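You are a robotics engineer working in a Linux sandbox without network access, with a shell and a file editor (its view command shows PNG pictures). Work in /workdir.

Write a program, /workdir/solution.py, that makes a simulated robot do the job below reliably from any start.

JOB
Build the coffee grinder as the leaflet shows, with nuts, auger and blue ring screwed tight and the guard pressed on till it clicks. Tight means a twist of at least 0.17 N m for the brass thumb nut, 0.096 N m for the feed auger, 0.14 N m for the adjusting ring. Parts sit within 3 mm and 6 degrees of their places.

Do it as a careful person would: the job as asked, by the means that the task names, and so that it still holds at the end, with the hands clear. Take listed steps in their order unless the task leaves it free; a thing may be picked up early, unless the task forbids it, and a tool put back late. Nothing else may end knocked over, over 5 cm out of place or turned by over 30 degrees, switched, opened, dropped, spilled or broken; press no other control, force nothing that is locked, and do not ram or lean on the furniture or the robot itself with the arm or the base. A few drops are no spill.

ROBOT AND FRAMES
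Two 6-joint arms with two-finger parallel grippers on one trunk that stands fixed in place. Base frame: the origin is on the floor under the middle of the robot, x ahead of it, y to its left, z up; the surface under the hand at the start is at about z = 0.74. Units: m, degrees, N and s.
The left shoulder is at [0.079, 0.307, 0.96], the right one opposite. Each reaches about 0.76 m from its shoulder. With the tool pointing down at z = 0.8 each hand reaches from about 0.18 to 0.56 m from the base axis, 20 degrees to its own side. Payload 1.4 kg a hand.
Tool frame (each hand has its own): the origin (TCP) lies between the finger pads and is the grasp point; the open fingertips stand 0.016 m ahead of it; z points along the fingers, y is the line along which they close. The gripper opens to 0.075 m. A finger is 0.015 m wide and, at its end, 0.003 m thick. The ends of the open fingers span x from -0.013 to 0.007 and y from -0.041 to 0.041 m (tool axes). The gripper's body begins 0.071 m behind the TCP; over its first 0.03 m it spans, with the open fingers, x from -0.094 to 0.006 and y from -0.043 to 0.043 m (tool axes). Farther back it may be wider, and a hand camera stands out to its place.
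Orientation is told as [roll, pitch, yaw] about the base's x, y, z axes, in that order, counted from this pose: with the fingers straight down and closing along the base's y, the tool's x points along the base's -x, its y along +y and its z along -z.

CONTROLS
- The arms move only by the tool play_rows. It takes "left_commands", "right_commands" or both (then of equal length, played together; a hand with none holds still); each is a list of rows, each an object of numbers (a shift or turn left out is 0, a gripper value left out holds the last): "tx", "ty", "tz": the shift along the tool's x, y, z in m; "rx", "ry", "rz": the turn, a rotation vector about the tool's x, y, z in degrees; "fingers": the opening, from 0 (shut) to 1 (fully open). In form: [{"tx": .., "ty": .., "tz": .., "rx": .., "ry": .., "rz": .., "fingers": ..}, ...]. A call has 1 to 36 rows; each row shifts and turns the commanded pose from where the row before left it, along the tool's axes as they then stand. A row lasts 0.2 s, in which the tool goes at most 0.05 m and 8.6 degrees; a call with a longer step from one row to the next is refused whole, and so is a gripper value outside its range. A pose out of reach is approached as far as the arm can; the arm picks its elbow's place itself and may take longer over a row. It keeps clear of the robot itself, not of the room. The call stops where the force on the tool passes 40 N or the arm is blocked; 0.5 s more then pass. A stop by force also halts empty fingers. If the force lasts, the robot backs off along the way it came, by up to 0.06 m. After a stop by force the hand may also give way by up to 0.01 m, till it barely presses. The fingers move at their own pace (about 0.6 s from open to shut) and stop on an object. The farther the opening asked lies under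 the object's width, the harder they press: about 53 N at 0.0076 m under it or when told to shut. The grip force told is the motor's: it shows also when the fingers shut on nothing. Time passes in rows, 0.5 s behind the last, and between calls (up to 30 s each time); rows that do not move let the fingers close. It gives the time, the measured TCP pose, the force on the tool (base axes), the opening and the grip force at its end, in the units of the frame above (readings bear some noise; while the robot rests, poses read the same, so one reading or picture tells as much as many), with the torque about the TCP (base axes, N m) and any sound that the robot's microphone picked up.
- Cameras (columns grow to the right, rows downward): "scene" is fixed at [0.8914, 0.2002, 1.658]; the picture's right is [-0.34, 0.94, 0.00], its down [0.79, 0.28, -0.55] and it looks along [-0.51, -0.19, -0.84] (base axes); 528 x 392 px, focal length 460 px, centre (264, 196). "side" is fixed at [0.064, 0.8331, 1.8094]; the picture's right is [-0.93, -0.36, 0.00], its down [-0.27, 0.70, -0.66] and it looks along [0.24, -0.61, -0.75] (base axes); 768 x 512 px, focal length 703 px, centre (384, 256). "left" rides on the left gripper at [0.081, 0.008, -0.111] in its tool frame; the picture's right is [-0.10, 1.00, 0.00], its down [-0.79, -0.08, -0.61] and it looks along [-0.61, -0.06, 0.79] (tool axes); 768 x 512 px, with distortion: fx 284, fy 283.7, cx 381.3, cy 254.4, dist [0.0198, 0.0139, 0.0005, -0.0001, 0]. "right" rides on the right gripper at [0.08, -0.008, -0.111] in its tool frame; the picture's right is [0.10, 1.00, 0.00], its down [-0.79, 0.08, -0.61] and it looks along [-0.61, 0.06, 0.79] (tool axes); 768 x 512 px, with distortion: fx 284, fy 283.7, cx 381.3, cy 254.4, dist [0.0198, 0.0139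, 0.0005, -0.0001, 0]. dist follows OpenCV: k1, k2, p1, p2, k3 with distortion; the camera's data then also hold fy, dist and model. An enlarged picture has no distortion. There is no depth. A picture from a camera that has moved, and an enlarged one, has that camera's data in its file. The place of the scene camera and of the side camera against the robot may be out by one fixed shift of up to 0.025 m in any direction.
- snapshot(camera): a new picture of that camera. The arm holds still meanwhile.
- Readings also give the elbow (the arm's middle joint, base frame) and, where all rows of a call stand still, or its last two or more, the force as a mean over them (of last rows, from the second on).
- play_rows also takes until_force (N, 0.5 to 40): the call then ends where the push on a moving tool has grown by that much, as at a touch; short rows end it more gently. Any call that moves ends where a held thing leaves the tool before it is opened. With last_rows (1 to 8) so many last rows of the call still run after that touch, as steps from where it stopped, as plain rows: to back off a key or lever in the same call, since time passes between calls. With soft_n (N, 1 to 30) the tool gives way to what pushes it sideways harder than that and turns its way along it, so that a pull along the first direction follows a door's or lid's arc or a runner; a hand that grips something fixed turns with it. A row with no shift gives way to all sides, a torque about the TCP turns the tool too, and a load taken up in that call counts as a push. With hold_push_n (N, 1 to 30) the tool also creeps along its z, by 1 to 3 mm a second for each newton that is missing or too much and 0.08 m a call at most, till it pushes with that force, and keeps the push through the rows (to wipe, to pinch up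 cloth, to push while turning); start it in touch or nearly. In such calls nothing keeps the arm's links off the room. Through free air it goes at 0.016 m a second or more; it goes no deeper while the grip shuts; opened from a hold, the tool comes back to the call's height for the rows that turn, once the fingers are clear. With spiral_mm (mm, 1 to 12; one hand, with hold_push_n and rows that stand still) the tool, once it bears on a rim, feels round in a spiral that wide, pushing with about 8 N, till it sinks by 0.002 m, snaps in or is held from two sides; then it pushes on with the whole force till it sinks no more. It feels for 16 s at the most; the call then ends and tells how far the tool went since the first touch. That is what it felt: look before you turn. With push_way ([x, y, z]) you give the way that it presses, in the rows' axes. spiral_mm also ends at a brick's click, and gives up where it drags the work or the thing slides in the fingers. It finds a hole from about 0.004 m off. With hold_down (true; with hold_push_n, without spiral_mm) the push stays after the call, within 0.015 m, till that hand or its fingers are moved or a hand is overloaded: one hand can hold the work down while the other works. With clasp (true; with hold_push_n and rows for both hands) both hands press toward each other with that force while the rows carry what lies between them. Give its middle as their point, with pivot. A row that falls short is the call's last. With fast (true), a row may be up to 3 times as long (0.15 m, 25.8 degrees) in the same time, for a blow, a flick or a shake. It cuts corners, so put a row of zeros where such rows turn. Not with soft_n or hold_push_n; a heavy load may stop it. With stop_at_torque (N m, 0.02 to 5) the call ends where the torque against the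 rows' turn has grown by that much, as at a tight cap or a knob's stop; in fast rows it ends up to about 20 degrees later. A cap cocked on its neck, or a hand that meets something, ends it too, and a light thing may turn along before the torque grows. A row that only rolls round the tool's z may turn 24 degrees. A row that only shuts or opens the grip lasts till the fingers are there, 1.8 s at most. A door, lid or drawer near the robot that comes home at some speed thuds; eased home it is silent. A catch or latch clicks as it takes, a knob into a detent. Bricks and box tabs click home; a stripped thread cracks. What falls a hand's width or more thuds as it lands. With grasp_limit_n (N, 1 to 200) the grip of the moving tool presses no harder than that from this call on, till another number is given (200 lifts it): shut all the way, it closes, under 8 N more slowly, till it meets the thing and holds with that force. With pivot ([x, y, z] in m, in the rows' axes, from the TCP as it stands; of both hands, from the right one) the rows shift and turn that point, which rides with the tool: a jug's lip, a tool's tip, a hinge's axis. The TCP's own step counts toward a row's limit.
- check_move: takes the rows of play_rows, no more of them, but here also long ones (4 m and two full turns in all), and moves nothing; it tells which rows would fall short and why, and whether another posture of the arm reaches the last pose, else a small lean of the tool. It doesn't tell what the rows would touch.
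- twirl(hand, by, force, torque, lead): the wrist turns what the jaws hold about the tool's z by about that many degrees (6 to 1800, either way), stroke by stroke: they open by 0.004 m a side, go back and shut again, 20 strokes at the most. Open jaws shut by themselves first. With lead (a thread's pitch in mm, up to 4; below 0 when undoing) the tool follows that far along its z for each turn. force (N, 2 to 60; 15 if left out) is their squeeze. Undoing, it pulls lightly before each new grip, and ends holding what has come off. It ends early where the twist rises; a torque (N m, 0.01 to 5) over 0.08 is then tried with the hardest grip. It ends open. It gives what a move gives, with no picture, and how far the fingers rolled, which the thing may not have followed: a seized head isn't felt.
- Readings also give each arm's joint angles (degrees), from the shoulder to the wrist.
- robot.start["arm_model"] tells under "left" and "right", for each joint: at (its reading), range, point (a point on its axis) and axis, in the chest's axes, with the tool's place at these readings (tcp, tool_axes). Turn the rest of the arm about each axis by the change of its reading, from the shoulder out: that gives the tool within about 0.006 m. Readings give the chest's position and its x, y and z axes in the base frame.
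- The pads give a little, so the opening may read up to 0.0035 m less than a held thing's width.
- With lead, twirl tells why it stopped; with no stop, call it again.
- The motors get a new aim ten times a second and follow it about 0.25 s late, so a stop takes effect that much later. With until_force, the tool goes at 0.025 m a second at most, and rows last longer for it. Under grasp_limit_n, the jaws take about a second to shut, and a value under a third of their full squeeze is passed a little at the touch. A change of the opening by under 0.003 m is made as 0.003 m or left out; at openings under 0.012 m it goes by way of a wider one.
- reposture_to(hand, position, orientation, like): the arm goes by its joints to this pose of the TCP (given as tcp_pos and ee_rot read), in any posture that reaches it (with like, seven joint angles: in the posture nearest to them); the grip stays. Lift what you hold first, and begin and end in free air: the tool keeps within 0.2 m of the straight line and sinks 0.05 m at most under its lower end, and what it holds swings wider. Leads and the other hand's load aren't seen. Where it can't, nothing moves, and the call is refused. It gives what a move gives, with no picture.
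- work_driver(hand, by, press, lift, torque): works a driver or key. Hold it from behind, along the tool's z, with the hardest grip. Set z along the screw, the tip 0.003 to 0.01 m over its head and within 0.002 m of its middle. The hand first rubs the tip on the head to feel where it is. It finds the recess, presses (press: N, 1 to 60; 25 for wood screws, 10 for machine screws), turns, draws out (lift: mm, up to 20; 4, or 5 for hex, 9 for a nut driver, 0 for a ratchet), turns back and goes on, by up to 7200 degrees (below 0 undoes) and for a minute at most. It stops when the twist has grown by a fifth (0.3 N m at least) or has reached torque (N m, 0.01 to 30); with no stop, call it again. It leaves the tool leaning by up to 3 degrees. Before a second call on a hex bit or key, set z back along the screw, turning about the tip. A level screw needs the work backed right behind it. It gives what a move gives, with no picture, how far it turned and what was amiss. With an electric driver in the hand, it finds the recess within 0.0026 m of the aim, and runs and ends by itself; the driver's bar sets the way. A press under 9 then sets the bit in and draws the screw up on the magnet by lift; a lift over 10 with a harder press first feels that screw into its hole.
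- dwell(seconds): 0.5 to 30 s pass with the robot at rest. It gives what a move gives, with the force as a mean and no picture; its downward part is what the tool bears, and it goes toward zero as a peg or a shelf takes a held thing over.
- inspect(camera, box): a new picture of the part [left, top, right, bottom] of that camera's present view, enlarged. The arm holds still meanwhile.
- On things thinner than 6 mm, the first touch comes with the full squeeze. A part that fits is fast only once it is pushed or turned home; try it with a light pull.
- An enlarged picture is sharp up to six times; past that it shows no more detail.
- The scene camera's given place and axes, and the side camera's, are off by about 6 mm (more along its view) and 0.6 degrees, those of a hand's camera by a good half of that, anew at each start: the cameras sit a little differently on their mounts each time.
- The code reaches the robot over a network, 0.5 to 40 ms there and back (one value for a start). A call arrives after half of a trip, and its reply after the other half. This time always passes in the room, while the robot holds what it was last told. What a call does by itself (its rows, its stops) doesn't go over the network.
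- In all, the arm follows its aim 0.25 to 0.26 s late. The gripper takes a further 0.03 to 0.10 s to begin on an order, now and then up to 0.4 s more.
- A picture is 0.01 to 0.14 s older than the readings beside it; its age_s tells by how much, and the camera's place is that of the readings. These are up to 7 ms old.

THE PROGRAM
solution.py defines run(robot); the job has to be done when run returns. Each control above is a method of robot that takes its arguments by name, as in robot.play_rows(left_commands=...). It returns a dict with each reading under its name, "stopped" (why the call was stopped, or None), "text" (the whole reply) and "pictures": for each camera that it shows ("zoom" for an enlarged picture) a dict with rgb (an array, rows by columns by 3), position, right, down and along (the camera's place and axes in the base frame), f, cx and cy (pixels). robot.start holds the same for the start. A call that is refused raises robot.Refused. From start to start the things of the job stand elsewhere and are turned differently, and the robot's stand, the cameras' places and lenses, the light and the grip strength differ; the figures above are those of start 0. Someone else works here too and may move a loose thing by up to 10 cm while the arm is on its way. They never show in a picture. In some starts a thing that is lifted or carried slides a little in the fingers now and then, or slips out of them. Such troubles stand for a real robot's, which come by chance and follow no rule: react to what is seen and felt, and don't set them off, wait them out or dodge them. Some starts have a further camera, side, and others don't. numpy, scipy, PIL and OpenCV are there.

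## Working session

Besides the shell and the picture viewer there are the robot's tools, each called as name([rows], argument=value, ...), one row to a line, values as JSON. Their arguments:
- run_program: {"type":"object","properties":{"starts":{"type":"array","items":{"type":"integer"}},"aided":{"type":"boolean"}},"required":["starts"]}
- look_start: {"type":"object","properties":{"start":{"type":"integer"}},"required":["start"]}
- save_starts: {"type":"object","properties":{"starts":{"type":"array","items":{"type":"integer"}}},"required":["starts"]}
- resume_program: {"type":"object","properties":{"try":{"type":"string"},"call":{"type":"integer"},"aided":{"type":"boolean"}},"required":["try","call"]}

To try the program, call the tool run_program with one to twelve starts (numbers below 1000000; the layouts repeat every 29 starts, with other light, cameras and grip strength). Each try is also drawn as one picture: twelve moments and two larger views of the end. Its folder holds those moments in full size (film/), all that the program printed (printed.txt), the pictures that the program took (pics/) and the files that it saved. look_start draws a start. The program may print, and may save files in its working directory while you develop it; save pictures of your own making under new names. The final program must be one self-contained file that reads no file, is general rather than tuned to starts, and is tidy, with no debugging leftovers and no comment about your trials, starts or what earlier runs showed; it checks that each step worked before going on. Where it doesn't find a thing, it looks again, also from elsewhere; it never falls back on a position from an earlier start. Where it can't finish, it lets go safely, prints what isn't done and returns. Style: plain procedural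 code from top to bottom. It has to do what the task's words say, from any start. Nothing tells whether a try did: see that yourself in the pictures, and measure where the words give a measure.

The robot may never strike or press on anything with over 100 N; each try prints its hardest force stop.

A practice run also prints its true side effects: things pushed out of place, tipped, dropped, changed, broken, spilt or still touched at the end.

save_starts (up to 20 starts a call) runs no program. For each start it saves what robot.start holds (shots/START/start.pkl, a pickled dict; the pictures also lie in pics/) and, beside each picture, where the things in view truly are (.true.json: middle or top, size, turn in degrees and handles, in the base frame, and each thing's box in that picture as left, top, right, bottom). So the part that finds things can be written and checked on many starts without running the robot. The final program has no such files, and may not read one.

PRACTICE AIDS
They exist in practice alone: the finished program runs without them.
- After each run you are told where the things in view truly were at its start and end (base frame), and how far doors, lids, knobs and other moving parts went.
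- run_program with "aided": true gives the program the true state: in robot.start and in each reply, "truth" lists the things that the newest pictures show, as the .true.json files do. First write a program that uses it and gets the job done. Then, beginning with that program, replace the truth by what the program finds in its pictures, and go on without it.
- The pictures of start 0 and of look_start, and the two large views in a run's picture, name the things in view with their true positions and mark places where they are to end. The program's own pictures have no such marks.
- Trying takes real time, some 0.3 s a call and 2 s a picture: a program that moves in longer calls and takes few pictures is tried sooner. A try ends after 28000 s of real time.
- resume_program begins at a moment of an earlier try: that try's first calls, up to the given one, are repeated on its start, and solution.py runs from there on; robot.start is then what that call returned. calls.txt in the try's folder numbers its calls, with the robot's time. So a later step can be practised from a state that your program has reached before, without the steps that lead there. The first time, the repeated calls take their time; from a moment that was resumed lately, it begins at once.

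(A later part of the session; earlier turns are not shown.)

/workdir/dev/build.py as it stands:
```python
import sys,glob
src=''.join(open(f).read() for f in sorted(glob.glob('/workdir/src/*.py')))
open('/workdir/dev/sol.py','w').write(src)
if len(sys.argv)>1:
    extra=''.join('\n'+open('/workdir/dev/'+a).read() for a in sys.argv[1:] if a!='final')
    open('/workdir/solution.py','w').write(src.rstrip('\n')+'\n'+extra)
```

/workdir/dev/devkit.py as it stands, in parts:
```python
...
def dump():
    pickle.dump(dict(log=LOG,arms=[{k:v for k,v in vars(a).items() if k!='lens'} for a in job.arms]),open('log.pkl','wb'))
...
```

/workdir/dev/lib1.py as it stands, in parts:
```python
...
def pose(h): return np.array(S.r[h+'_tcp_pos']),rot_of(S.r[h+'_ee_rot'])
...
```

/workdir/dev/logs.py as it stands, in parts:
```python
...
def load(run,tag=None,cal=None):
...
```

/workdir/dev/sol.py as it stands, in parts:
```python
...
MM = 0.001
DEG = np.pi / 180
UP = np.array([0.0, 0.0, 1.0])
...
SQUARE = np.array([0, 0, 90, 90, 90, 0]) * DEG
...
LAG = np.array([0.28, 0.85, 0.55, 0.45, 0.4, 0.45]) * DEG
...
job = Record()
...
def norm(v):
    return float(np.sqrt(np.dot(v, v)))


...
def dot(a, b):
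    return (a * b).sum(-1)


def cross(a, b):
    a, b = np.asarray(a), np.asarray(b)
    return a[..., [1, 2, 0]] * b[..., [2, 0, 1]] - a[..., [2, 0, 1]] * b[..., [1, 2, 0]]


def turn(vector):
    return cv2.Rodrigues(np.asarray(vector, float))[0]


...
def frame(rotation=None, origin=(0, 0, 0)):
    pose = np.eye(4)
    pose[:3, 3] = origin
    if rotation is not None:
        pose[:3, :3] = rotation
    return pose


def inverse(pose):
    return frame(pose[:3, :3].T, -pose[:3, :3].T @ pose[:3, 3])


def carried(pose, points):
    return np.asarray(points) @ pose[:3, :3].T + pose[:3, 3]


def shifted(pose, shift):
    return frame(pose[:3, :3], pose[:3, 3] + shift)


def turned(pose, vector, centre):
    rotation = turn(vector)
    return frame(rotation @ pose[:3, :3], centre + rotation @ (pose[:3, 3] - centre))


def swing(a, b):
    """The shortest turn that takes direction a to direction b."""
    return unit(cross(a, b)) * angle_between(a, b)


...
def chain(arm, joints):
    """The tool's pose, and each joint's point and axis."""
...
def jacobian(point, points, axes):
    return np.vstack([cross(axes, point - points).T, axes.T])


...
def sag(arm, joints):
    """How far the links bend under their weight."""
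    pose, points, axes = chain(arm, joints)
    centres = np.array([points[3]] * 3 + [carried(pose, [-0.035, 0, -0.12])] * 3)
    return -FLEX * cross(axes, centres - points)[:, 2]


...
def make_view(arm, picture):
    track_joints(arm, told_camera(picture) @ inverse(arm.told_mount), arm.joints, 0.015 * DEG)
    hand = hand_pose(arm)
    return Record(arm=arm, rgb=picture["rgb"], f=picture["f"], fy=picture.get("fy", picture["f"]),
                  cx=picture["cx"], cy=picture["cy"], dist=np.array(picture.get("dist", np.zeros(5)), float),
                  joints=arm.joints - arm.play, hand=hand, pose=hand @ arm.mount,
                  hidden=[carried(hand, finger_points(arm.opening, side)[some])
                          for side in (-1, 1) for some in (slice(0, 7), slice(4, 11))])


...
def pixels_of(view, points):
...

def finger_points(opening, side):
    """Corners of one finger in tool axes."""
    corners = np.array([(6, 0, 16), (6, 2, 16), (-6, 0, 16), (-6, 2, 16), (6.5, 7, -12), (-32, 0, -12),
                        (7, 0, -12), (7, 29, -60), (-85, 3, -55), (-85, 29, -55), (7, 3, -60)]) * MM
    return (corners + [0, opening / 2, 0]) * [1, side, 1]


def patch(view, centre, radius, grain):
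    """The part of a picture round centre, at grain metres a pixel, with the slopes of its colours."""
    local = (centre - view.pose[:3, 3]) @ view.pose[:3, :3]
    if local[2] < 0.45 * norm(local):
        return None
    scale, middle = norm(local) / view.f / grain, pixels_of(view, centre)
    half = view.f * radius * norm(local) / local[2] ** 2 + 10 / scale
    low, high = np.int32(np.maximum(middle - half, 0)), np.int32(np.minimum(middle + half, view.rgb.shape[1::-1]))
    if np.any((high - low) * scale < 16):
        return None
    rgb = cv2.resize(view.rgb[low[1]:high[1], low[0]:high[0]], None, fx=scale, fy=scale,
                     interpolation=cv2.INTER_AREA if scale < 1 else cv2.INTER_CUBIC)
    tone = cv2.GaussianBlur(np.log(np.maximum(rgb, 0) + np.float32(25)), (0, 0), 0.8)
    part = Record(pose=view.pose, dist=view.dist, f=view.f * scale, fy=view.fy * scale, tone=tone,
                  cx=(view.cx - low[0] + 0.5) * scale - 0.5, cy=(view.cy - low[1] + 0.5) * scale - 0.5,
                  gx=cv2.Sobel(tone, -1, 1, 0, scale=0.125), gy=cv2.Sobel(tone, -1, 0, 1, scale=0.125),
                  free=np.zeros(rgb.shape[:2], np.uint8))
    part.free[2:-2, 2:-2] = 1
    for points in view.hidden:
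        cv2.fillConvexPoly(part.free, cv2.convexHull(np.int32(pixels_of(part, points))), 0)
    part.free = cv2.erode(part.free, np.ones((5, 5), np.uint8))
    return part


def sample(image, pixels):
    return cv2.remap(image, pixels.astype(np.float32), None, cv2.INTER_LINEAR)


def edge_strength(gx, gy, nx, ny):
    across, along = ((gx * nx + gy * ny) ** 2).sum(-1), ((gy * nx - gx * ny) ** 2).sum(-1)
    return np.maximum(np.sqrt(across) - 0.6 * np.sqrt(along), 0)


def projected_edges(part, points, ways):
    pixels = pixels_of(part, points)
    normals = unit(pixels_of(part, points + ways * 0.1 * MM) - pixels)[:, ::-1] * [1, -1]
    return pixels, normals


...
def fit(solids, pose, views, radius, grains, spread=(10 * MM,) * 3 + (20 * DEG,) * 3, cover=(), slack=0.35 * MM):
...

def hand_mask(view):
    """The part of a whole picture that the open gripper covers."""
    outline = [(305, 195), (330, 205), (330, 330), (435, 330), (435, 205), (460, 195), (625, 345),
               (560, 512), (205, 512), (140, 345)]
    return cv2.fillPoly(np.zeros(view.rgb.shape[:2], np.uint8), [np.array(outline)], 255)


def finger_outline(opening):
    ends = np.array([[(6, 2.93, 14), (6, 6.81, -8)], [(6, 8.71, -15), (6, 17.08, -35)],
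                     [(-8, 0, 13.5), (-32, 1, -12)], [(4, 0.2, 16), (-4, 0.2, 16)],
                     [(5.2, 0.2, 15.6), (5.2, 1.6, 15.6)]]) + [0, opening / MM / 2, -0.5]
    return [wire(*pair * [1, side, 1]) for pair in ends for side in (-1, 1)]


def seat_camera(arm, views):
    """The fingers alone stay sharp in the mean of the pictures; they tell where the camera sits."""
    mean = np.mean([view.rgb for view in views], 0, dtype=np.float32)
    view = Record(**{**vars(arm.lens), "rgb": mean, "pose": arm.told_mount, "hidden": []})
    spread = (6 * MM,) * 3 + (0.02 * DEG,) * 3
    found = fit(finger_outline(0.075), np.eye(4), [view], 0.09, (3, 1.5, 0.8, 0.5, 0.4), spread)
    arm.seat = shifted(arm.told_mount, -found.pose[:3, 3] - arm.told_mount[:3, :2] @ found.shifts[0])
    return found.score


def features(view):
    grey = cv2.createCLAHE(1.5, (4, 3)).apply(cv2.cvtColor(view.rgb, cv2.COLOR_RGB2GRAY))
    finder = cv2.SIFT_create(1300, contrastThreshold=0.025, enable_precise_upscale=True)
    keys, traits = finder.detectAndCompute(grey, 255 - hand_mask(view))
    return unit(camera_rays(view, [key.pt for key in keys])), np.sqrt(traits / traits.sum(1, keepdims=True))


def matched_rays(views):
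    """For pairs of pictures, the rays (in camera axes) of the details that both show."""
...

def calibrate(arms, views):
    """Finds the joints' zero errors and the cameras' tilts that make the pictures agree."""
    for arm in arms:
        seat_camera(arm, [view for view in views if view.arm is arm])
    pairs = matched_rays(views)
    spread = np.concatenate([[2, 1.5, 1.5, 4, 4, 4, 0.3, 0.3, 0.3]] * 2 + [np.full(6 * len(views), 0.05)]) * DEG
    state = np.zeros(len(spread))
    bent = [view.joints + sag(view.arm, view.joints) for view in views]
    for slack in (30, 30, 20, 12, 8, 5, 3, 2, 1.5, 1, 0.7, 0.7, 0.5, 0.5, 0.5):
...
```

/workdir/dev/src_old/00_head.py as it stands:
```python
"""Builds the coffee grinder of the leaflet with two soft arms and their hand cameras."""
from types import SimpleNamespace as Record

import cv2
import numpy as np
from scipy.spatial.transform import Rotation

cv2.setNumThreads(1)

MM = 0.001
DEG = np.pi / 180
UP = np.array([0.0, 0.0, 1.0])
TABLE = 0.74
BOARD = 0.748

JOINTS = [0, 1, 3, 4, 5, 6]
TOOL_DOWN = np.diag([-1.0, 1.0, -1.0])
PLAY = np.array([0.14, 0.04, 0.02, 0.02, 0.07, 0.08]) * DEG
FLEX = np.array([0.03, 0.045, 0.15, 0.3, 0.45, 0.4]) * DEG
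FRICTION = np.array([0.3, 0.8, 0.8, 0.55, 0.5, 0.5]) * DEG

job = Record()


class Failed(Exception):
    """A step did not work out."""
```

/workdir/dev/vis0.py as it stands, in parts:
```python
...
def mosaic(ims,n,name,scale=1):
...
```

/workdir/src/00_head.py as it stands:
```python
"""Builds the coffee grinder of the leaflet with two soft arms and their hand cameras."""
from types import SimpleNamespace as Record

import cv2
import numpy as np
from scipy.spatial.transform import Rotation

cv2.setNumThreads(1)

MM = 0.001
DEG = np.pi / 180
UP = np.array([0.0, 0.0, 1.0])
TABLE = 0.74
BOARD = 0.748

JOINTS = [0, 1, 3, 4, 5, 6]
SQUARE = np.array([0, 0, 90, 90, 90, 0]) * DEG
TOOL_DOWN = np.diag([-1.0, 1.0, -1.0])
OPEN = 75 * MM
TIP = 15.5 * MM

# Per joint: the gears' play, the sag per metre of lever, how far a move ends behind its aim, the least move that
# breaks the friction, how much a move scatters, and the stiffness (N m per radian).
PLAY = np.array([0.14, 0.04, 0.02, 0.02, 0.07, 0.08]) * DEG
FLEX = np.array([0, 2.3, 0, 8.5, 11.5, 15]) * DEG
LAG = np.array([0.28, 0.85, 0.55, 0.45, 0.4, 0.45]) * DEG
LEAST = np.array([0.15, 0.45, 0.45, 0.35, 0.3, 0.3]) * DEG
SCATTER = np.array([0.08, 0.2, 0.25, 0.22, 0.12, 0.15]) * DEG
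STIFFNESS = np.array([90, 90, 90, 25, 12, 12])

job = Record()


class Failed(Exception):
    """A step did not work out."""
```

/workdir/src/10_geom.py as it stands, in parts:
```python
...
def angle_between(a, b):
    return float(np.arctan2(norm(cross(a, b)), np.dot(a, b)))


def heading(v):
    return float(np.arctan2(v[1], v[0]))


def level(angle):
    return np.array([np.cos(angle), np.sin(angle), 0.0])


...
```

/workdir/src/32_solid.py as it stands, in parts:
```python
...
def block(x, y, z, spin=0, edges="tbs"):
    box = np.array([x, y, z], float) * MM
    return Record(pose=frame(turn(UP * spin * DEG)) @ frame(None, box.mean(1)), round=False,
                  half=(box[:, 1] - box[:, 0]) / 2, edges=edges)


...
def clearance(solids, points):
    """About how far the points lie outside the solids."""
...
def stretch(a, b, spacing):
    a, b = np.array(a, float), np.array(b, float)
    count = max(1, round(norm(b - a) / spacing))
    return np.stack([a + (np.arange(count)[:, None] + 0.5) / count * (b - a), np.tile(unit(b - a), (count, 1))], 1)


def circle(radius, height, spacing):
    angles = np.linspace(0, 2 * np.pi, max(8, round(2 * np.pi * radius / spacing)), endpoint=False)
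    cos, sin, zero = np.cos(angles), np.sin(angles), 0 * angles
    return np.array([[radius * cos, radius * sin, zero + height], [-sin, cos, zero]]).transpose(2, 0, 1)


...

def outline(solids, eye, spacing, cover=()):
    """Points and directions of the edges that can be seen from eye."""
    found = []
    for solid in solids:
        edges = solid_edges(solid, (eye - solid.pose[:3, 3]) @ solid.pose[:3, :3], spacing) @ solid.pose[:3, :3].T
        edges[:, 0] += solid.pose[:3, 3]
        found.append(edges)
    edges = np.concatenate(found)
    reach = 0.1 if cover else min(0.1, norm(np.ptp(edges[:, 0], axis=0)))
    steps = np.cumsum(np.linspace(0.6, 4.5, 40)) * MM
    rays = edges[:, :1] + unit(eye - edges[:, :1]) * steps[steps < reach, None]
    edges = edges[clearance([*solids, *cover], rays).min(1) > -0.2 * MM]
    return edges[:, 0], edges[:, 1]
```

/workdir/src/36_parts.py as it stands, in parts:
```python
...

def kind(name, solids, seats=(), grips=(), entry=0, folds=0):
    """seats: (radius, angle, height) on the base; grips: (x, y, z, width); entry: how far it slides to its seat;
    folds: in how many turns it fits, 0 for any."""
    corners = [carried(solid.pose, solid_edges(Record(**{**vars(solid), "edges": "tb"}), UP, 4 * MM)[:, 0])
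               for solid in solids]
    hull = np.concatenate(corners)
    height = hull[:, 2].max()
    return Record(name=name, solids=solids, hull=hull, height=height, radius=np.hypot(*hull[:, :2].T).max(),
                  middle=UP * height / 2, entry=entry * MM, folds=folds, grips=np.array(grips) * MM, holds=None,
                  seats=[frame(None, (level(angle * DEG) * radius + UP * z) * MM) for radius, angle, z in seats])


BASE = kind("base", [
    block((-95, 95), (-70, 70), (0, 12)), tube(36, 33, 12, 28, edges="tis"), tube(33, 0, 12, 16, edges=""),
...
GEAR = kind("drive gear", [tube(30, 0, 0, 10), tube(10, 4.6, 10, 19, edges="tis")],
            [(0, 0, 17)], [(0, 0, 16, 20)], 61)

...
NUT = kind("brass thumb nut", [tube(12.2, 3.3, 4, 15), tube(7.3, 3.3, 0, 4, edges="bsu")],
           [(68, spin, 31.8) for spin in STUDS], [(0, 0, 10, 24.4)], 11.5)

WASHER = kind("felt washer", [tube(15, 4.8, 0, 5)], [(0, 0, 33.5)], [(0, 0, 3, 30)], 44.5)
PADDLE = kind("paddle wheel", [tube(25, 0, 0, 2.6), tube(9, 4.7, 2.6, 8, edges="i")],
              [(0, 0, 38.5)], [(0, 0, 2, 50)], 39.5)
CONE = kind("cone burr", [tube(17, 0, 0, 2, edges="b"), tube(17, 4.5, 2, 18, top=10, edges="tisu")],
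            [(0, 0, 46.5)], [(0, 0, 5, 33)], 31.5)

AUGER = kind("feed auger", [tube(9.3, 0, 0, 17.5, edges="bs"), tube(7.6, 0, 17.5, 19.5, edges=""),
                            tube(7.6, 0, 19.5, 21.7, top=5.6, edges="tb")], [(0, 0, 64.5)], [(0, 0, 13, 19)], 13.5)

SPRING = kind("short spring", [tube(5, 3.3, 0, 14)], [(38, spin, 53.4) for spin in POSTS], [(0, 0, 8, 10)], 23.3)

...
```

```bash
cd /workdir; python3 - <<'E'
s=open('src/40_calib.py').read()
a=s.index('def calibrate(')
s=s[:a]+'''def calibrate(views, pairs, marks=()):
    """Finds the joints' zero errors, the cameras' tilts and the arms' stands that make the pictures agree.
    A mark is a point of known height and the rays on which it was seen."""
    stand = [0.5 * MM, 0.5 * MM, 6 * MM, 0.7 * DEG, 0.9 * DEG, 0] if marks else [0] * 6
    own, first = [2 * DEG, DEG, DEG, 4 * DEG, 4 * DEG, 4 * DEG, 0.3 * DEG, 0.3 * DEG, 0.3 * DEG, *stand], 30 + 6 * len(views)
    spread = np.array(own * 2 + [0.04 * DEG] * 6 * len(views) + [20 * MM, 20 * MM, 0.4 * MM] * len(marks)) + 1e-7
    state = np.zeros(len(spread))
    state[:6], state[15:21] = [arm.offset for arm in job.arms]
    bent = [view.joints + sag(view.arm, view.joints) for view in views]
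    for slack in (30, 30, 20, 12, 8, 5, 3, 2, 1.5, 1, 0.7, 0.7, 0.5, 0.5, 0.5)[5 if marks else 0:]:
        slopes, columns = [], []
        for arm, values in zip(job.arms, state[:30].reshape(2, 15)):
            arm.offset, arm.mount = values[:6], frame(turn(values[6:9])) @ arm.seat
            arm.stand = shifted(turned(np.eye(4), values[12:], arm.square[0]), values[9:12])
        for k, view in enumerate(views):
            arm, own = view.arm, np.arange(6) + 30 + 6 * k
            view.hand, points, axes = chain(arm, bent[k] + arm.offset + state[own])
            view.pose = view.hand @ arm.mount
            eye = view.pose[:3, 3]
            slopes.append(np.hstack([jacobian(eye, points, axes), jacobian(eye, view.hand[:3, 3], view.hand[:3, :3].T),
                                     np.eye(6, 3), jacobian(eye, arm.square[0], np.eye(3)), jacobian(eye, points, axes)]))
            columns.append(np.concatenate([np.arange(15) + 15 * (arm is job.arms[1]), own]))
        terms, agree = [], 0
        for i, j, rays_i, rays_j in pairs:
            a, b = rays_i @ views[i].pose[:3, :3].T, rays_j @ views[j].pose[:3, :3].T
            gap = views[j].pose[:3, 3] - views[i].pose[:3, 3]
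            across, side_a, side_b = cross(a, b), cross(b, gap), cross(gap, a)
            scale = views[i].f / slack / np.sqrt(dot(side_a, side_a) + dot(side_b, side_b))
            error = across @ gap * scale
            ahead = (dot(side_a, across) < 0) & (dot(side_b, across) > 0)
            slope = np.hstack([np.hstack([-across, cross(a, side_a)]) @ slopes[i],
                               np.hstack([across, cross(b, side_b)]) @ slopes[j]]) * scale[:, None]
            terms.append((np.concatenate([columns[i], columns[j]]), slope, error,
                          ahead / (1 + error ** 2) ** 2 * min(1.0, 60 / len(error))))
            agree += np.sum(ahead & (np.abs(error) < 2))
        for k, (point, sightings) in enumerate(marks):
            own = np.arange(3) + first + 3 * k
            for i, ray in sightings:
                ray = views[i].pose[:3, :3] @ ray
                across = turn(swing(UP, -ray))[:, :2].T / (0.4 * MM * slack)
                lever = point + state[own] - views[i].pose[:3, 3]
                slope = np.hstack([across, np.hstack([-across, cross(across, lever)]) @ slopes[i]])
                error = across @ lever
                terms.append((np.concatenate([own, columns[i]]), slope, error, 1 / (1 + error ** 2 / 9)))
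        normal, pull = np.diag(spread ** -2.0), -state / spread ** 2
        for used, slope, error, weight in terms:
            np.add.at(normal, (used[:, None], used), slope.T * weight @ slope)
            np.add.at(pull, used, -slope.T @ (weight * error))
        state = state + np.linalg.solve(normal, pull)
    return agree

'''
open('src/40_calib.py','w').write(s)
s=open('src/30_cam.py').read()
s=s.replace('''                  joints=arm.joints - arm.play, hand=hand, pose=hand @ arm.mount,
                  hidden=[carried(hand, finger_points(arm.opening, side)[some])
                          for side in (-1, 1) for some in (slice(0, 7), slice(4, 11))])''','''                  joints=arm.joints - arm.play, hand=hand, pose=hand @ arm.mount, opening=arm.opening)''')
s+='''
def hand_shadow(view, part):
    """The pixels of a picture, or of a part of it, that the view's own gripper covers."""
    finger = np.array([(6, 0, 16), (6, 2, 16), (-6, 0, 16), (-6, 2, 16), (6.5, 7, -12), (-32, 0, -12), (7, 0, -12),
                       (7, 29, -60), (-85, 3, -55), (-85, 29, -55), (7, 3, -60)]) * MM + [0, view.opening / 2, 0]
    body = np.array([(x, y, z) for x in (-94, 9) for y in (-52, 0, 52) for z in (-52, -85)]) * MM
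    mask = np.zeros(part.rgb.shape[:2], np.uint8)
    for points in (finger[:7], finger[4:], finger[:7] * [1, -1, 1], finger[4:] * [1, -1, 1], body):
        cv2.fillConvexPoly(mask, cv2.convexHull(np.int32(pixels_of(part, carried(view.hand, points)))), 1)
    return mask

'''
open('src/30_cam.py','w').write(s)
s=open('src/34_fit.py').read()
s=s[:s.index('def finger_points')]+s[s.index('def patch('):]
s=s.replace('fy=view.fy * scale, tone=tone,','fy=view.fy * scale, rgb=rgb, tone=tone,')
s=s.replace('''scale=0.125),
                  free=np.zeros(rgb.shape[:2], np.uint8))
    part.free[2:-2, 2:-2] = 1
    for points in view.hidden:
        cv2.fillConvexPoly(part.free, cv2.convexHull(np.int32(pixels_of(part, points))), 0)
    part.free = cv2.erode(part.free, np.ones((5, 5), np.uint8))
''','''scale=0.125))
    free = 1 - hand_shadow(view, part) if view.opening is not None else np.ones(rgb.shape[:2], np.uint8)
    part.free = cv2.erode(free, np.ones((5, 5), np.uint8), borderValue=0)
''')
open('src/34_fit.py','w').write(s)
s=open('src/40_calib.py').read()
s=s[:s.index('def hand_mask')]+s[s.index('def finger_outline'):]
s=s.replace('"pose": arm.told_mount, "hidden": []}','"pose": arm.told_mount, "opening": None}')
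s=s.replace('''    keys, traits = finder.detectAndCompute(grey, 255 - hand_mask(view))''','''    keys, traits = finder.detectAndCompute(grey, 1 - cv2.dilate(hand_shadow(view, view), np.ones((25, 25), np.uint8)))''')
s=s.replace('''found.shifts[0])
    return found.score''','''found.shifts[0])
    arm.mount = arm.seat
    for view in views:
        view.pose = view.hand @ arm.mount''')
open('src/40_calib.py','w').write(s)
E
python3 dev/build.py; cd dev; cat > surveys.py <<'E'
"""Old surveys re-made with the present code: get(s) -> views, pairs (job.arms set, SIFT-calibrated)"""
import sys,os; sys.path.insert(0,'/workdir/dev')
from sol import *
import sol,glob,time
from vis0 import mosaic,pickle
import vis0
truth=lambda s: vis0.truth(s%29)
np.set_printoptions(precision=2,suppress=True,linewidth=170)
os.makedirs('/workdir/dev/cache',exist_ok=True)
def get(s):
    f=f'/workdir/dev/cache/sv{s}.pkl'
    if not os.path.exists(f):
        D=pickle.load(open(f'/workdir/runs/009_start{s}/log.pkl','rb'));job.arms=[Record(**a) for a in D['arms']];V=[]
        for a in job.arms:
            a.stand=np.eye(4);a.lag=np.array([LAG,LAG]);tool,a.square,_=chain(a,SQUARE);a.wrist=carried(inverse(tool),[*a.square[5,:2],a.square[4,2]])
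        for d in D['log']:
            v=Record(**d);v.png=d['rgb'];v.rgb=cv2.imdecode(d['rgb'],1);v.arm=job.arms[d['name']=='left'];V.append(v)
        for a in job.arms:
            W=[v for v in V if v.arm is a];a.lens=W[0];seat_camera(a,W)
        pairs=matched_rays(V);print(s,calibrate(V,pairs),*[a.offset/DEG for a in job.arms])
        for v in V: v.rgb=None
        pickle.dump((job.arms,V,pairs),open(f,'wb'))
    job.arms,V,pairs=pickle.load(open(f,'rb'))
    for v in V: v.rgb=cv2.imdecode(v.png,1)
    return V,pairs
E
python3 - <<'E'
from surveys import *
ims=[]
for s in (31,35,42,45,50,51):
    V,pairs=get(s)
    Y,X=np.meshgrid(np.arange(0.68,-0.56,-0.002),np.arange(0.82,0.16,-0.002));P=np.dstack([X,Y,X*0+0.746])
    best=np.full(X.shape,9.);im=np.zeros(X.shape+(3,),np.uint8)
    for v in V:
        p=pixels_of(v,P);ok=sample(1-cv2.dilate(hand_shadow(v,v),np.ones((9,9),np.uint8)),p)>0
        d=np.linalg.norm(P-v.pose[:3,3],axis=2)/(v.pose[2,3]-0.75);ok&=d<best;best[ok]=d[ok];im[ok]=sample(v.rgb,p)[ok]
    ims.append(im)
mosaic(ims,2,'v',1.2)
E
```

```text
31 2793 [ 0.1  -0.83 -1.32 -0.58 -2.9   6.48] [-1.96 -0.86 -1.26  1.98 -2.34 -0.66]
35 2885 [-3.99 -0.39  0.22  3.35 -3.12 -0.64] [ 2.68 -0.6  -0.73 -2.73  0.18 -0.4 ]
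42 2799 [-0.59  0.22 -0.2   2.7   0.    1.02] [ 0.58 -0.42 -0.14  1.08 -0.32 -1.19]
45 3700 [ 1.19 -0.74  0.3  -4.02  1.01  2.11] [-0.87 -0.4  -0.37 -1.39 -0.16  2.16]
50 2812 [ 0.6  -0.26 -0.29  1.15  0.99 -0.23] [ 0.51 -0.72 -0.04  1.5   2.13  0.55]
51 2227 [ 0.16 -0.45 -0.58  1.66  0.16 -4.12] [-0.58 -0.84 -0.12  1.89 -1.77  0.85]
```

View /workdir/pics/v.png

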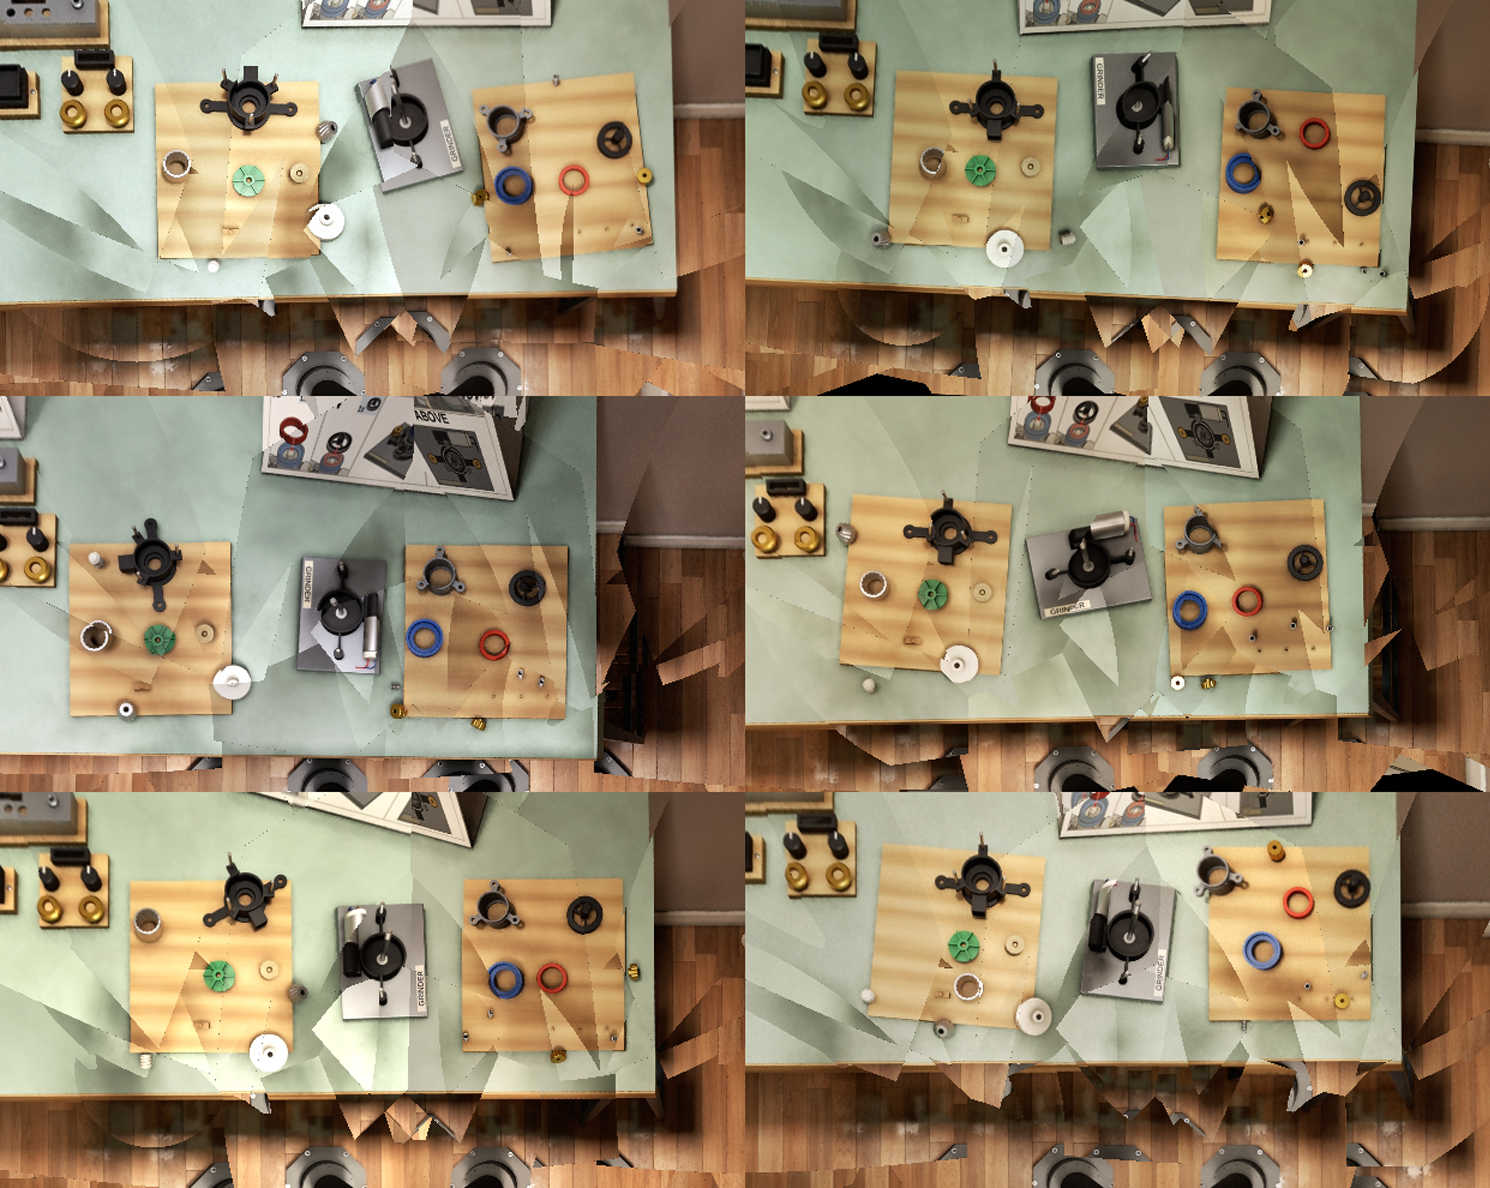

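```bash
cd /workdir; python3 - <<'E'
s=open('src/36_parts.py').read()
a=s.index('def kind(');b=s.index('BASE = kind')
s=s[:a]+'''def kind(name, solids, seats=(), grips=(), entry=0, folds=0, tilts=(), colour=None):
    """seats: (radius, angle, height) on the base; grips: (x, y, z, width); entry: how far it slides to its seat;
    folds: in how many turns it fits, 0 for any; tilts: how it may lie; colour: see colour_of."""
    hull = np.concatenate([carried(solid.pose, skin(solid)) for solid in solids])
    height = hull[:, 2].max()
    return Record(name=name, solids=solids, hull=hull, height=height, radius=np.hypot(*hull[:, :2].T).max(),
                  middle=UP * height / 2, entry=entry * MM, folds=folds, grips=np.array(grips) * MM, tilts=tilts,
                  colour=colour, outlines={},
                  seats=[frame(None, (level(angle * DEG) * radius + UP * z) * MM) for radius, angle, z in seats])


TRAY = kind("board", [block((-145, 145), (-135, 135), (0, 8), edges="t")], folds=2)

'''+s[b:]
s=s.replace('[(0, 0, 16, 20)], 61)','[(0, 0, 16, 20)], 61, tilts=[13])').replace('[(0, 0, 10, 24.4)], 11.5)','[(0, 0, 10, 24.4)], 11.5, tilts=[20, 48, 90, 180])').replace('[(0, 0, 5, 33)], 31.5)','[(0, 0, 5, 34)], 31.5, tilts=[20])').replace('[(0, 0, 13, 19)], 13.5)','[(0, 0, 13, 19)], 13.5, tilts=[90])').replace('[(0, 0, 8, 10)], 23.3)','[(0, 0, 8, 10)], 23.3, tilts=[90])')
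open('src/36_parts.py','w').write(s)
s=open('src/32_solid.py').read()
s=s.replace('''def outline(solids''','''def skin(solid):
    """Points all over a solid's walls."""
    rings = []
    for share in np.linspace(0, 1, 2 + int((solid.high - solid.low) / (9 * MM))):
        z = solid.low + share * (solid.high - solid.low)
        if solid.round:
            rings += [circle(radius, z, 3.5 * MM) for radius in
                      (solid.radius + share * (solid.top - solid.radius), solid.bore) if radius]
        else:
            corners = np.array([[1, 1, 0], [-1, 1, 0], [-1, -1, 0], [1, -1, 0]]) * solid.half + UP * z
            rings += [stretch(a, b, 3.5 * MM) for a, b in zip(corners, np.roll(corners, 1, 0))]
    return np.concatenate(rings)[:, 0]


def outline(solids''')
s=s.replace('''    return Record(pose=frame(turn(UP * spin * DEG)) @ frame(None, box.mean(1)), round=False,
                  half=(box[:, 1] - box[:, 0]) / 2, edges=edges)''','''    half = (box[:, 1] - box[:, 0]) / 2
    return Record(pose=frame(turn(UP * spin * DEG)) @ frame(None, box.mean(1)), round=False, half=half,
                  low=-half[2], high=half[2], edges=edges)''')
open('src/32_solid.py','w').write(s)
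E
cat > src/42_find.py <<'E'

# ---------------------------------------------------------------- finding things

def thing(kind, pose):
    return Record(kind=kind, pose=pose, seat=None)


def centre_of(item):
    return carried(item.pose, item.kind.middle)


def extent(kind):
    return np.hypot(kind.radius, kind.height / 2)


def ground_height(points):
    """The height of table and boards under points, with the boards' edges smoothed."""
    flat = np.asarray(points) * [1, 1, 0] + UP * (TABLE + BOARD) / 2
    inside = [np.min(TRAY.solids[0].half[:2] - np.abs(carried(inverse(board.pose), flat)[..., :2]), -1)
              for board in job.boards]
    return TABLE + (BOARD - TABLE) * np.clip(0.5 + np.max(inside + [flat[..., 0] * 0 - 1], 0) / (12 * MM), 0, 1)


def open_pixels(view):
    if not hasattr(view, "open"):
        view.open = 1 - cv2.dilate(hand_shadow(view, view), np.ones((7, 7), np.uint8))
    return view.open


def steepest(views, points, count, values):
    """For each point, what values(view) holds at it in the views that look down on it best."""
    costs, found = [], []
    for view in views:
        pixels, way = pixels_of(view, points), points - view.pose[:3, 3]
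        seen = (sample(open_pixels(view), pixels) > 0) & (way @ view.pose[:3, 2] > 0)
        costs.append(np.where(seen, dot(way, way) / np.abs(way[..., 2]), np.inf).astype(np.float32))
        found.append(sample(values(view), pixels) * seen[..., None])
    return np.take_along_axis(np.array(found), np.argsort(costs, 0)[:count, ..., None], 0)


def views_on(views, point, radius, count):
    """The views that show the surroundings of a point best."""
    ring = point + np.array([level(angle) for angle in np.arange(8) * np.pi / 4] + [UP * 0]) * radius
    costs = []
    for view in views:
        way = point - view.pose[:3, 3]
        seen = np.mean(sample(open_pixels(view), pixels_of(view, ring)[None]) > 0) * (way @ view.pose[:3, 2] > 0)
        costs.append(dot(way, way) / abs(way[2]) / max(seen, 1e-3) ** 2)
    return [views[k] for k in np.argsort(costs)[:count] if costs[k] < 2]


def grid(low, high, step, height):
    x, y = np.meshgrid(np.arange(low[0], high[0], step), np.arange(low[1], high[1], step), indexing="ij")
    return np.dstack([x, y, x * 0 + height])


def tint(rgb):
    """Brightness, and red and blue against green, as logarithms."""
    red, green, blue = np.moveaxis(np.log(rgb + np.float32(12)), -1, 0)
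    return np.stack([green, red - green, blue - green], -1)


def map_ground(views):
    """Learns each camera's colour of the table, and finds the table's outline and the two boards."""
    cells = grid((0.14, -0.62), (0.84, 0.72), 4 * MM, BOARD)
    for arm in job.arms:
        colours = tint(steepest([view for view in views if view.arm is arm], cells, 1, lambda view: view.rgb)[0])
        colours = colours[(colours[..., 0] > 4.3) & (np.abs(cells[..., 1] - arm.side * 0.2) < 0.3)]
        arm.table = np.median(colours[colours[:, 1] < np.percentile(colours[:, 1], 10) + 0.12], 0)
    colours = steepest(views, cells, 1, lambda view: tint(view.rgb) - view.arm.table)[0]
    green = np.float32((np.abs(colours[..., 1]) < 0.1) & (np.abs(colours[..., 2]) < 0.15) & (colours[..., 0] > -1))
    wood = np.float32((colours[..., 1] > 0.12) & (colours[..., 2] < -0.12))
    shape, scores = grid((-0.2, -0.2), (0.2, 0.2), 4 * MM, 0) + [2 * MM, 2 * MM, 0], []
    yaws = np.arange(-30, 31, 2) * DEG
    for yaw in yaws:
        out = np.max(np.abs(shape @ turn(UP * yaw))[..., :2] - TRAY.solids[0].half[:2], -1)
        inner, outer = np.float32((out < 0) & (out > -0.04)), np.float32((out > 0) & (out < 0.025))
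        scores.append(cv2.filter2D(wood, -1, inner / inner.sum()) + cv2.filter2D(green, -1, outer / outer.sum()))
    scores, job.boards = np.array(scores), []
    for _ in range(2):
        k, i, j = np.unravel_index(scores.argmax(), scores.shape)
        scores[:, :, np.abs(cells[0, :, 1] - cells[i, j, 1]) < 0.3] = 0
        pose = frame(turn(UP * yaws[k]), [*cells[i, j, :2], TABLE])
        found = fit(TRAY.solids, pose, views_on(views, pose[:3, 3], 0.12, 6), 0.22, (3, 1.5), LYING_FLAT)
        job.boards.append(thing(TRAY, found.pose))
    job.cells = cells
    job.table = cv2.morphologyEx(np.uint8(green + (ground_height(cells) > TABLE) > 0), cv2.MORPH_OPEN, np.ones((4, 4)))


def busy_spots(views, low, high):
    """Where the pictures agree that something other than plain ground and straight edges lies; the busiest first."""
    def corners(view):
        tone = cv2.GaussianBlur(np.log(view.rgb + np.float32(25)), (0, 0), 0.8)
        gx, gy = cv2.Sobel(tone, -1, 1, 0, scale=0.125), cv2.Sobel(tone, -1, 0, 1, scale=0.125)
        xx, xy, yy = [cv2.GaussianBlur(dot(a, b), (0, 0), 4) for a, b in ((gx, gx), (gx, gy), (gy, gy))]
        return np.dstack([np.sqrt(np.maximum((xx + yy) / 2 - np.hypot((xx - yy) / 2, xy), 0))] * 2)

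    cells = grid(low, high, 3 * MM, 0)
    cells[..., 2] = ground_height(cells) + 7 * MM
    busy = np.median(steepest(views, cells, 3, corners)[..., 0], 0)
    peaks = (busy == cv2.dilate(busy, np.ones((7, 7)))) & (busy > 0.012)
    return cells[peaks][np.argsort(-busy[peaks])]


def resting_turns(kind):
    steps = {0: 1, 1: 40, 3: 12}[kind.folds]
    turns = [turn(UP * k * 2 * np.pi / steps / max(kind.folds, 1)) for k in range(steps)]
    for tilt in kind.tilts:
        steps = int(16 * np.sin(tilt * DEG) ** 0.7) or 1
        turns += [turn(level(k * 2 * np.pi / steps) * tilt * DEG) for k in range(steps)]
    return turns


def rough_outline(kind, eye, spacing):
    """The outline as from about that direction, kept for further use."""
    rise = round(angle_between(eye, UP) / (8 * DEG))
    side = round(heading(eye) / (30 * DEG)) % 12 if kind.folds else 0
    if (rise, side, spacing) not in kind.outlines:
        eye_at = kind.middle + turn(UP * side * 30 * DEG) @ turn([0, rise * 8 * DEG, 0]) @ UP * 0.28
        kind.outlines[rise, side, spacing] = np.array(outline(kind.solids, eye_at, spacing))
    return kind.outlines[rise, side, spacing] @ turn(UP * (0 if kind.folds else -heading(eye)))


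def edge_maps(part):
    """For eight directions, how surely such an edge runs near each pixel."""
    maps = []
    for angle in np.arange(8) * np.pi / 8:
        strength = edge_strength(part.gx, part.gy, np.float32(np.cos(angle)), np.float32(np.sin(angle)))
        clear = cv2.dilate(strength ** 2 / (strength ** 2 + 0.03 ** 2), np.ones((2, 2)))
        clear = cv2.GaussianBlur(clear, (0, 0), 0.8) - 0.5 * cv2.GaussianBlur(clear, (0, 0), 5)
        maps.append(np.where(part.free > 0, clear, 0.05))
    return np.array(maps)


def scan(kind, views, centre, radius, grain):
    """Slides the kind's outline over the ground round centre. Gives (score, pose) for each way that it may lie."""
    parts = [part for part in (patch(view, centre, radius + extent(kind), grain) for view in views) if part]
    places = grid(centre - radius, centre + radius + 1e-6, 1.5 * grain, 0).reshape(-1, 3)
    places[:, 2] = ground_height(places)
    places = np.concatenate([places + UP * rise * MM for rise in ((0, 7) if kind in (WASHER, PADDLE) else (0,))])
    for part in parts:
        part.maps = edge_maps(part)
        part.moves = np.int32(np.rint(pixels_of(part, places + kind.middle) - pixels_of(part, centre + kind.middle)))
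    found = []
    for rotation in resting_turns(kind) if parts else []:
        origin = -(kind.hull @ rotation[2]).min() * UP - (rotation @ kind.middle) * [1, 1, 0]
        pose, total = frame(rotation, centre + origin), 0
        for part in parts:
            eye = carried(inverse(pose), part.pose[:3, 3]) - kind.middle
            points, ways = rough_outline(kind, eye, max(2 * MM, round(kind.radius / 6, 3)))
            pixels, normals = projected_edges(part, carried(pose, points), ways @ rotation.T)
            bins = np.int32(np.rint(np.arctan2(normals[:, 1], normals[:, 0]) / (np.pi / 8))) % 8
            x, y = (np.int32(np.rint(pixels)) + part.moves[:, None]).transpose(2, 0, 1)
            height, width = part.free.shape
            total = total + part.maps[bins, np.clip(y, 0, height - 1), np.clip(x, 0, width - 1)].mean(1)
        found.append((total.max() / len(parts), frame(rotation, places[total.argmax()] + origin)))
    return sorted(found, key=lambda pair: -pair[0])


def colour_of(kind, pose, views):
    """A part's brightness, redness and blueness against those of the table."""
    inside = (kind.hull[::3] + kind.hull[::3][::-1] * 0.1) / 1.1
    inside = carried(pose, inside[clearance(kind.solids, inside) < 0])
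    colours = []
    for view in views:
        pixels = pixels_of(view, inside)[None]
        colours.append((tint(sample(view.rgb, pixels)) - view.arm.table)[sample(open_pixels(view), pixels) > 0])
    return np.median(np.concatenate(colours + [np.zeros((1, 3))]), 0)
E
sed -i 's/^job = Record()/# How far a fit may take a thing: shifts along x, y, z and turns about them.\nLYING_FLAT = (8 * MM, 8 * MM, 4 * MM, 0.7 * DEG, 0.7 * DEG, 10 * DEG)\nLYING_ANYHOW = (6 * MM, 6 * MM, 4 * MM, 15 * DEG, 15 * DEG, 15 * DEG)\n\njob = Record()/' src/00_head.py
python3 dev/build.py; cd dev; cat > t_d1.py <<'E'
from surveys import *
ims=[]
for s in (31,35,42,45,50,51):
    V,pairs=get(s);t=time.time();map_ground(V);t1=time.time()
    sp=busy_spots(V,(0.22,-0.5),(0.78,0.6));print(s,[a.table for a in job.arms],[(b.pose[:3,3]/MM,round(heading(b.pose[:,0])/DEG)) for b in job.boards],len(sp),'%.1f %.1f'%(t1-t,time.time()-t1))
    C=grid((0.2,-0.56),(0.78,0.66),0.0016,0.75);im=steepest(V,C,1,lambda v:v.rgb)[0].copy();px=lambda p:(int((p[1]+0.56)/.0016),int((p[0]-.2)/.0016))
    for b in job.boards:
        for p in carried(b.pose,TRAY.hull): cv2.circle(im,px(p),0,(255,0,0),-1)
    for p in job.cells[(job.table-cv2.erode(job.table,np.ones((3,3))))>0]: cv2.circle(im,px(p),0,(0,0,255),-1)
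    for k,p in enumerate(sp): cv2.circle(im,px(p),3,(255,0,255) if k<len(sp)*0.6 else (0,255,255),1)
    ims.append(im[::-1,::-1])
mosaic(ims,2,'v')
E
python3 t_d1.py
```

```text
31 [array([ 5.25, -0.03, -0.09], dtype=float32), array([ 5.43, -0.06, -0.05], dtype=float32)] [(array([ 541.66, -256.25,  742.03]), 7), (array([537.04, 284.33, 743.39]), 1)] 313 6.1 3.6
35 [array([ 5.09, -0.03, -0.18], dtype=float32), array([ 5.16, -0.07, -0.16], dtype=float32)] [(array([ 527.38, -246.03,  736.7 ]), -3), (array([554.86, 301.19, 738.05]), -3)] 352 5.3 3.8
42 [array([ 5.06, -0.07, -0.08], dtype=float32), array([ 5.22, -0.06, -0.07], dtype=float32)] [(array([ 429.39, -128.68,  736.27]), -1), (array([432.31, 431.17, 737.31]), 1)] 370 5.1 2.9
45 [array([ 5.21, -0.05, -0.14], dtype=float32), array([ 5.23, -0.01, -0.16], dtype=float32)] [(array([ 502.14, -156.51,  734.04]), 3), (array([509.62, 380.12, 734.18]), -4)] 343 5.2 2.7
50 [array([ 5.16, -0.01, -0.17], dtype=float32), array([ 5.42, -0.04, -0.16], dtype=float32)] [(array([ 533.64, -224.04,  735.4 ]), 0), (array([532.13, 329.01, 736.9 ]), 0)] 316 2.2 1.6
51 [array([ 5.27, -0.  , -0.12], dtype=float32), array([ 5.31, -0.  , -0.11], dtype=float32)] [(array([ 585.73, -226.16,  737.99]), 0), (array([580.6 , 327.27, 738.8 ]), -5)] 385 5.8 4.0
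```

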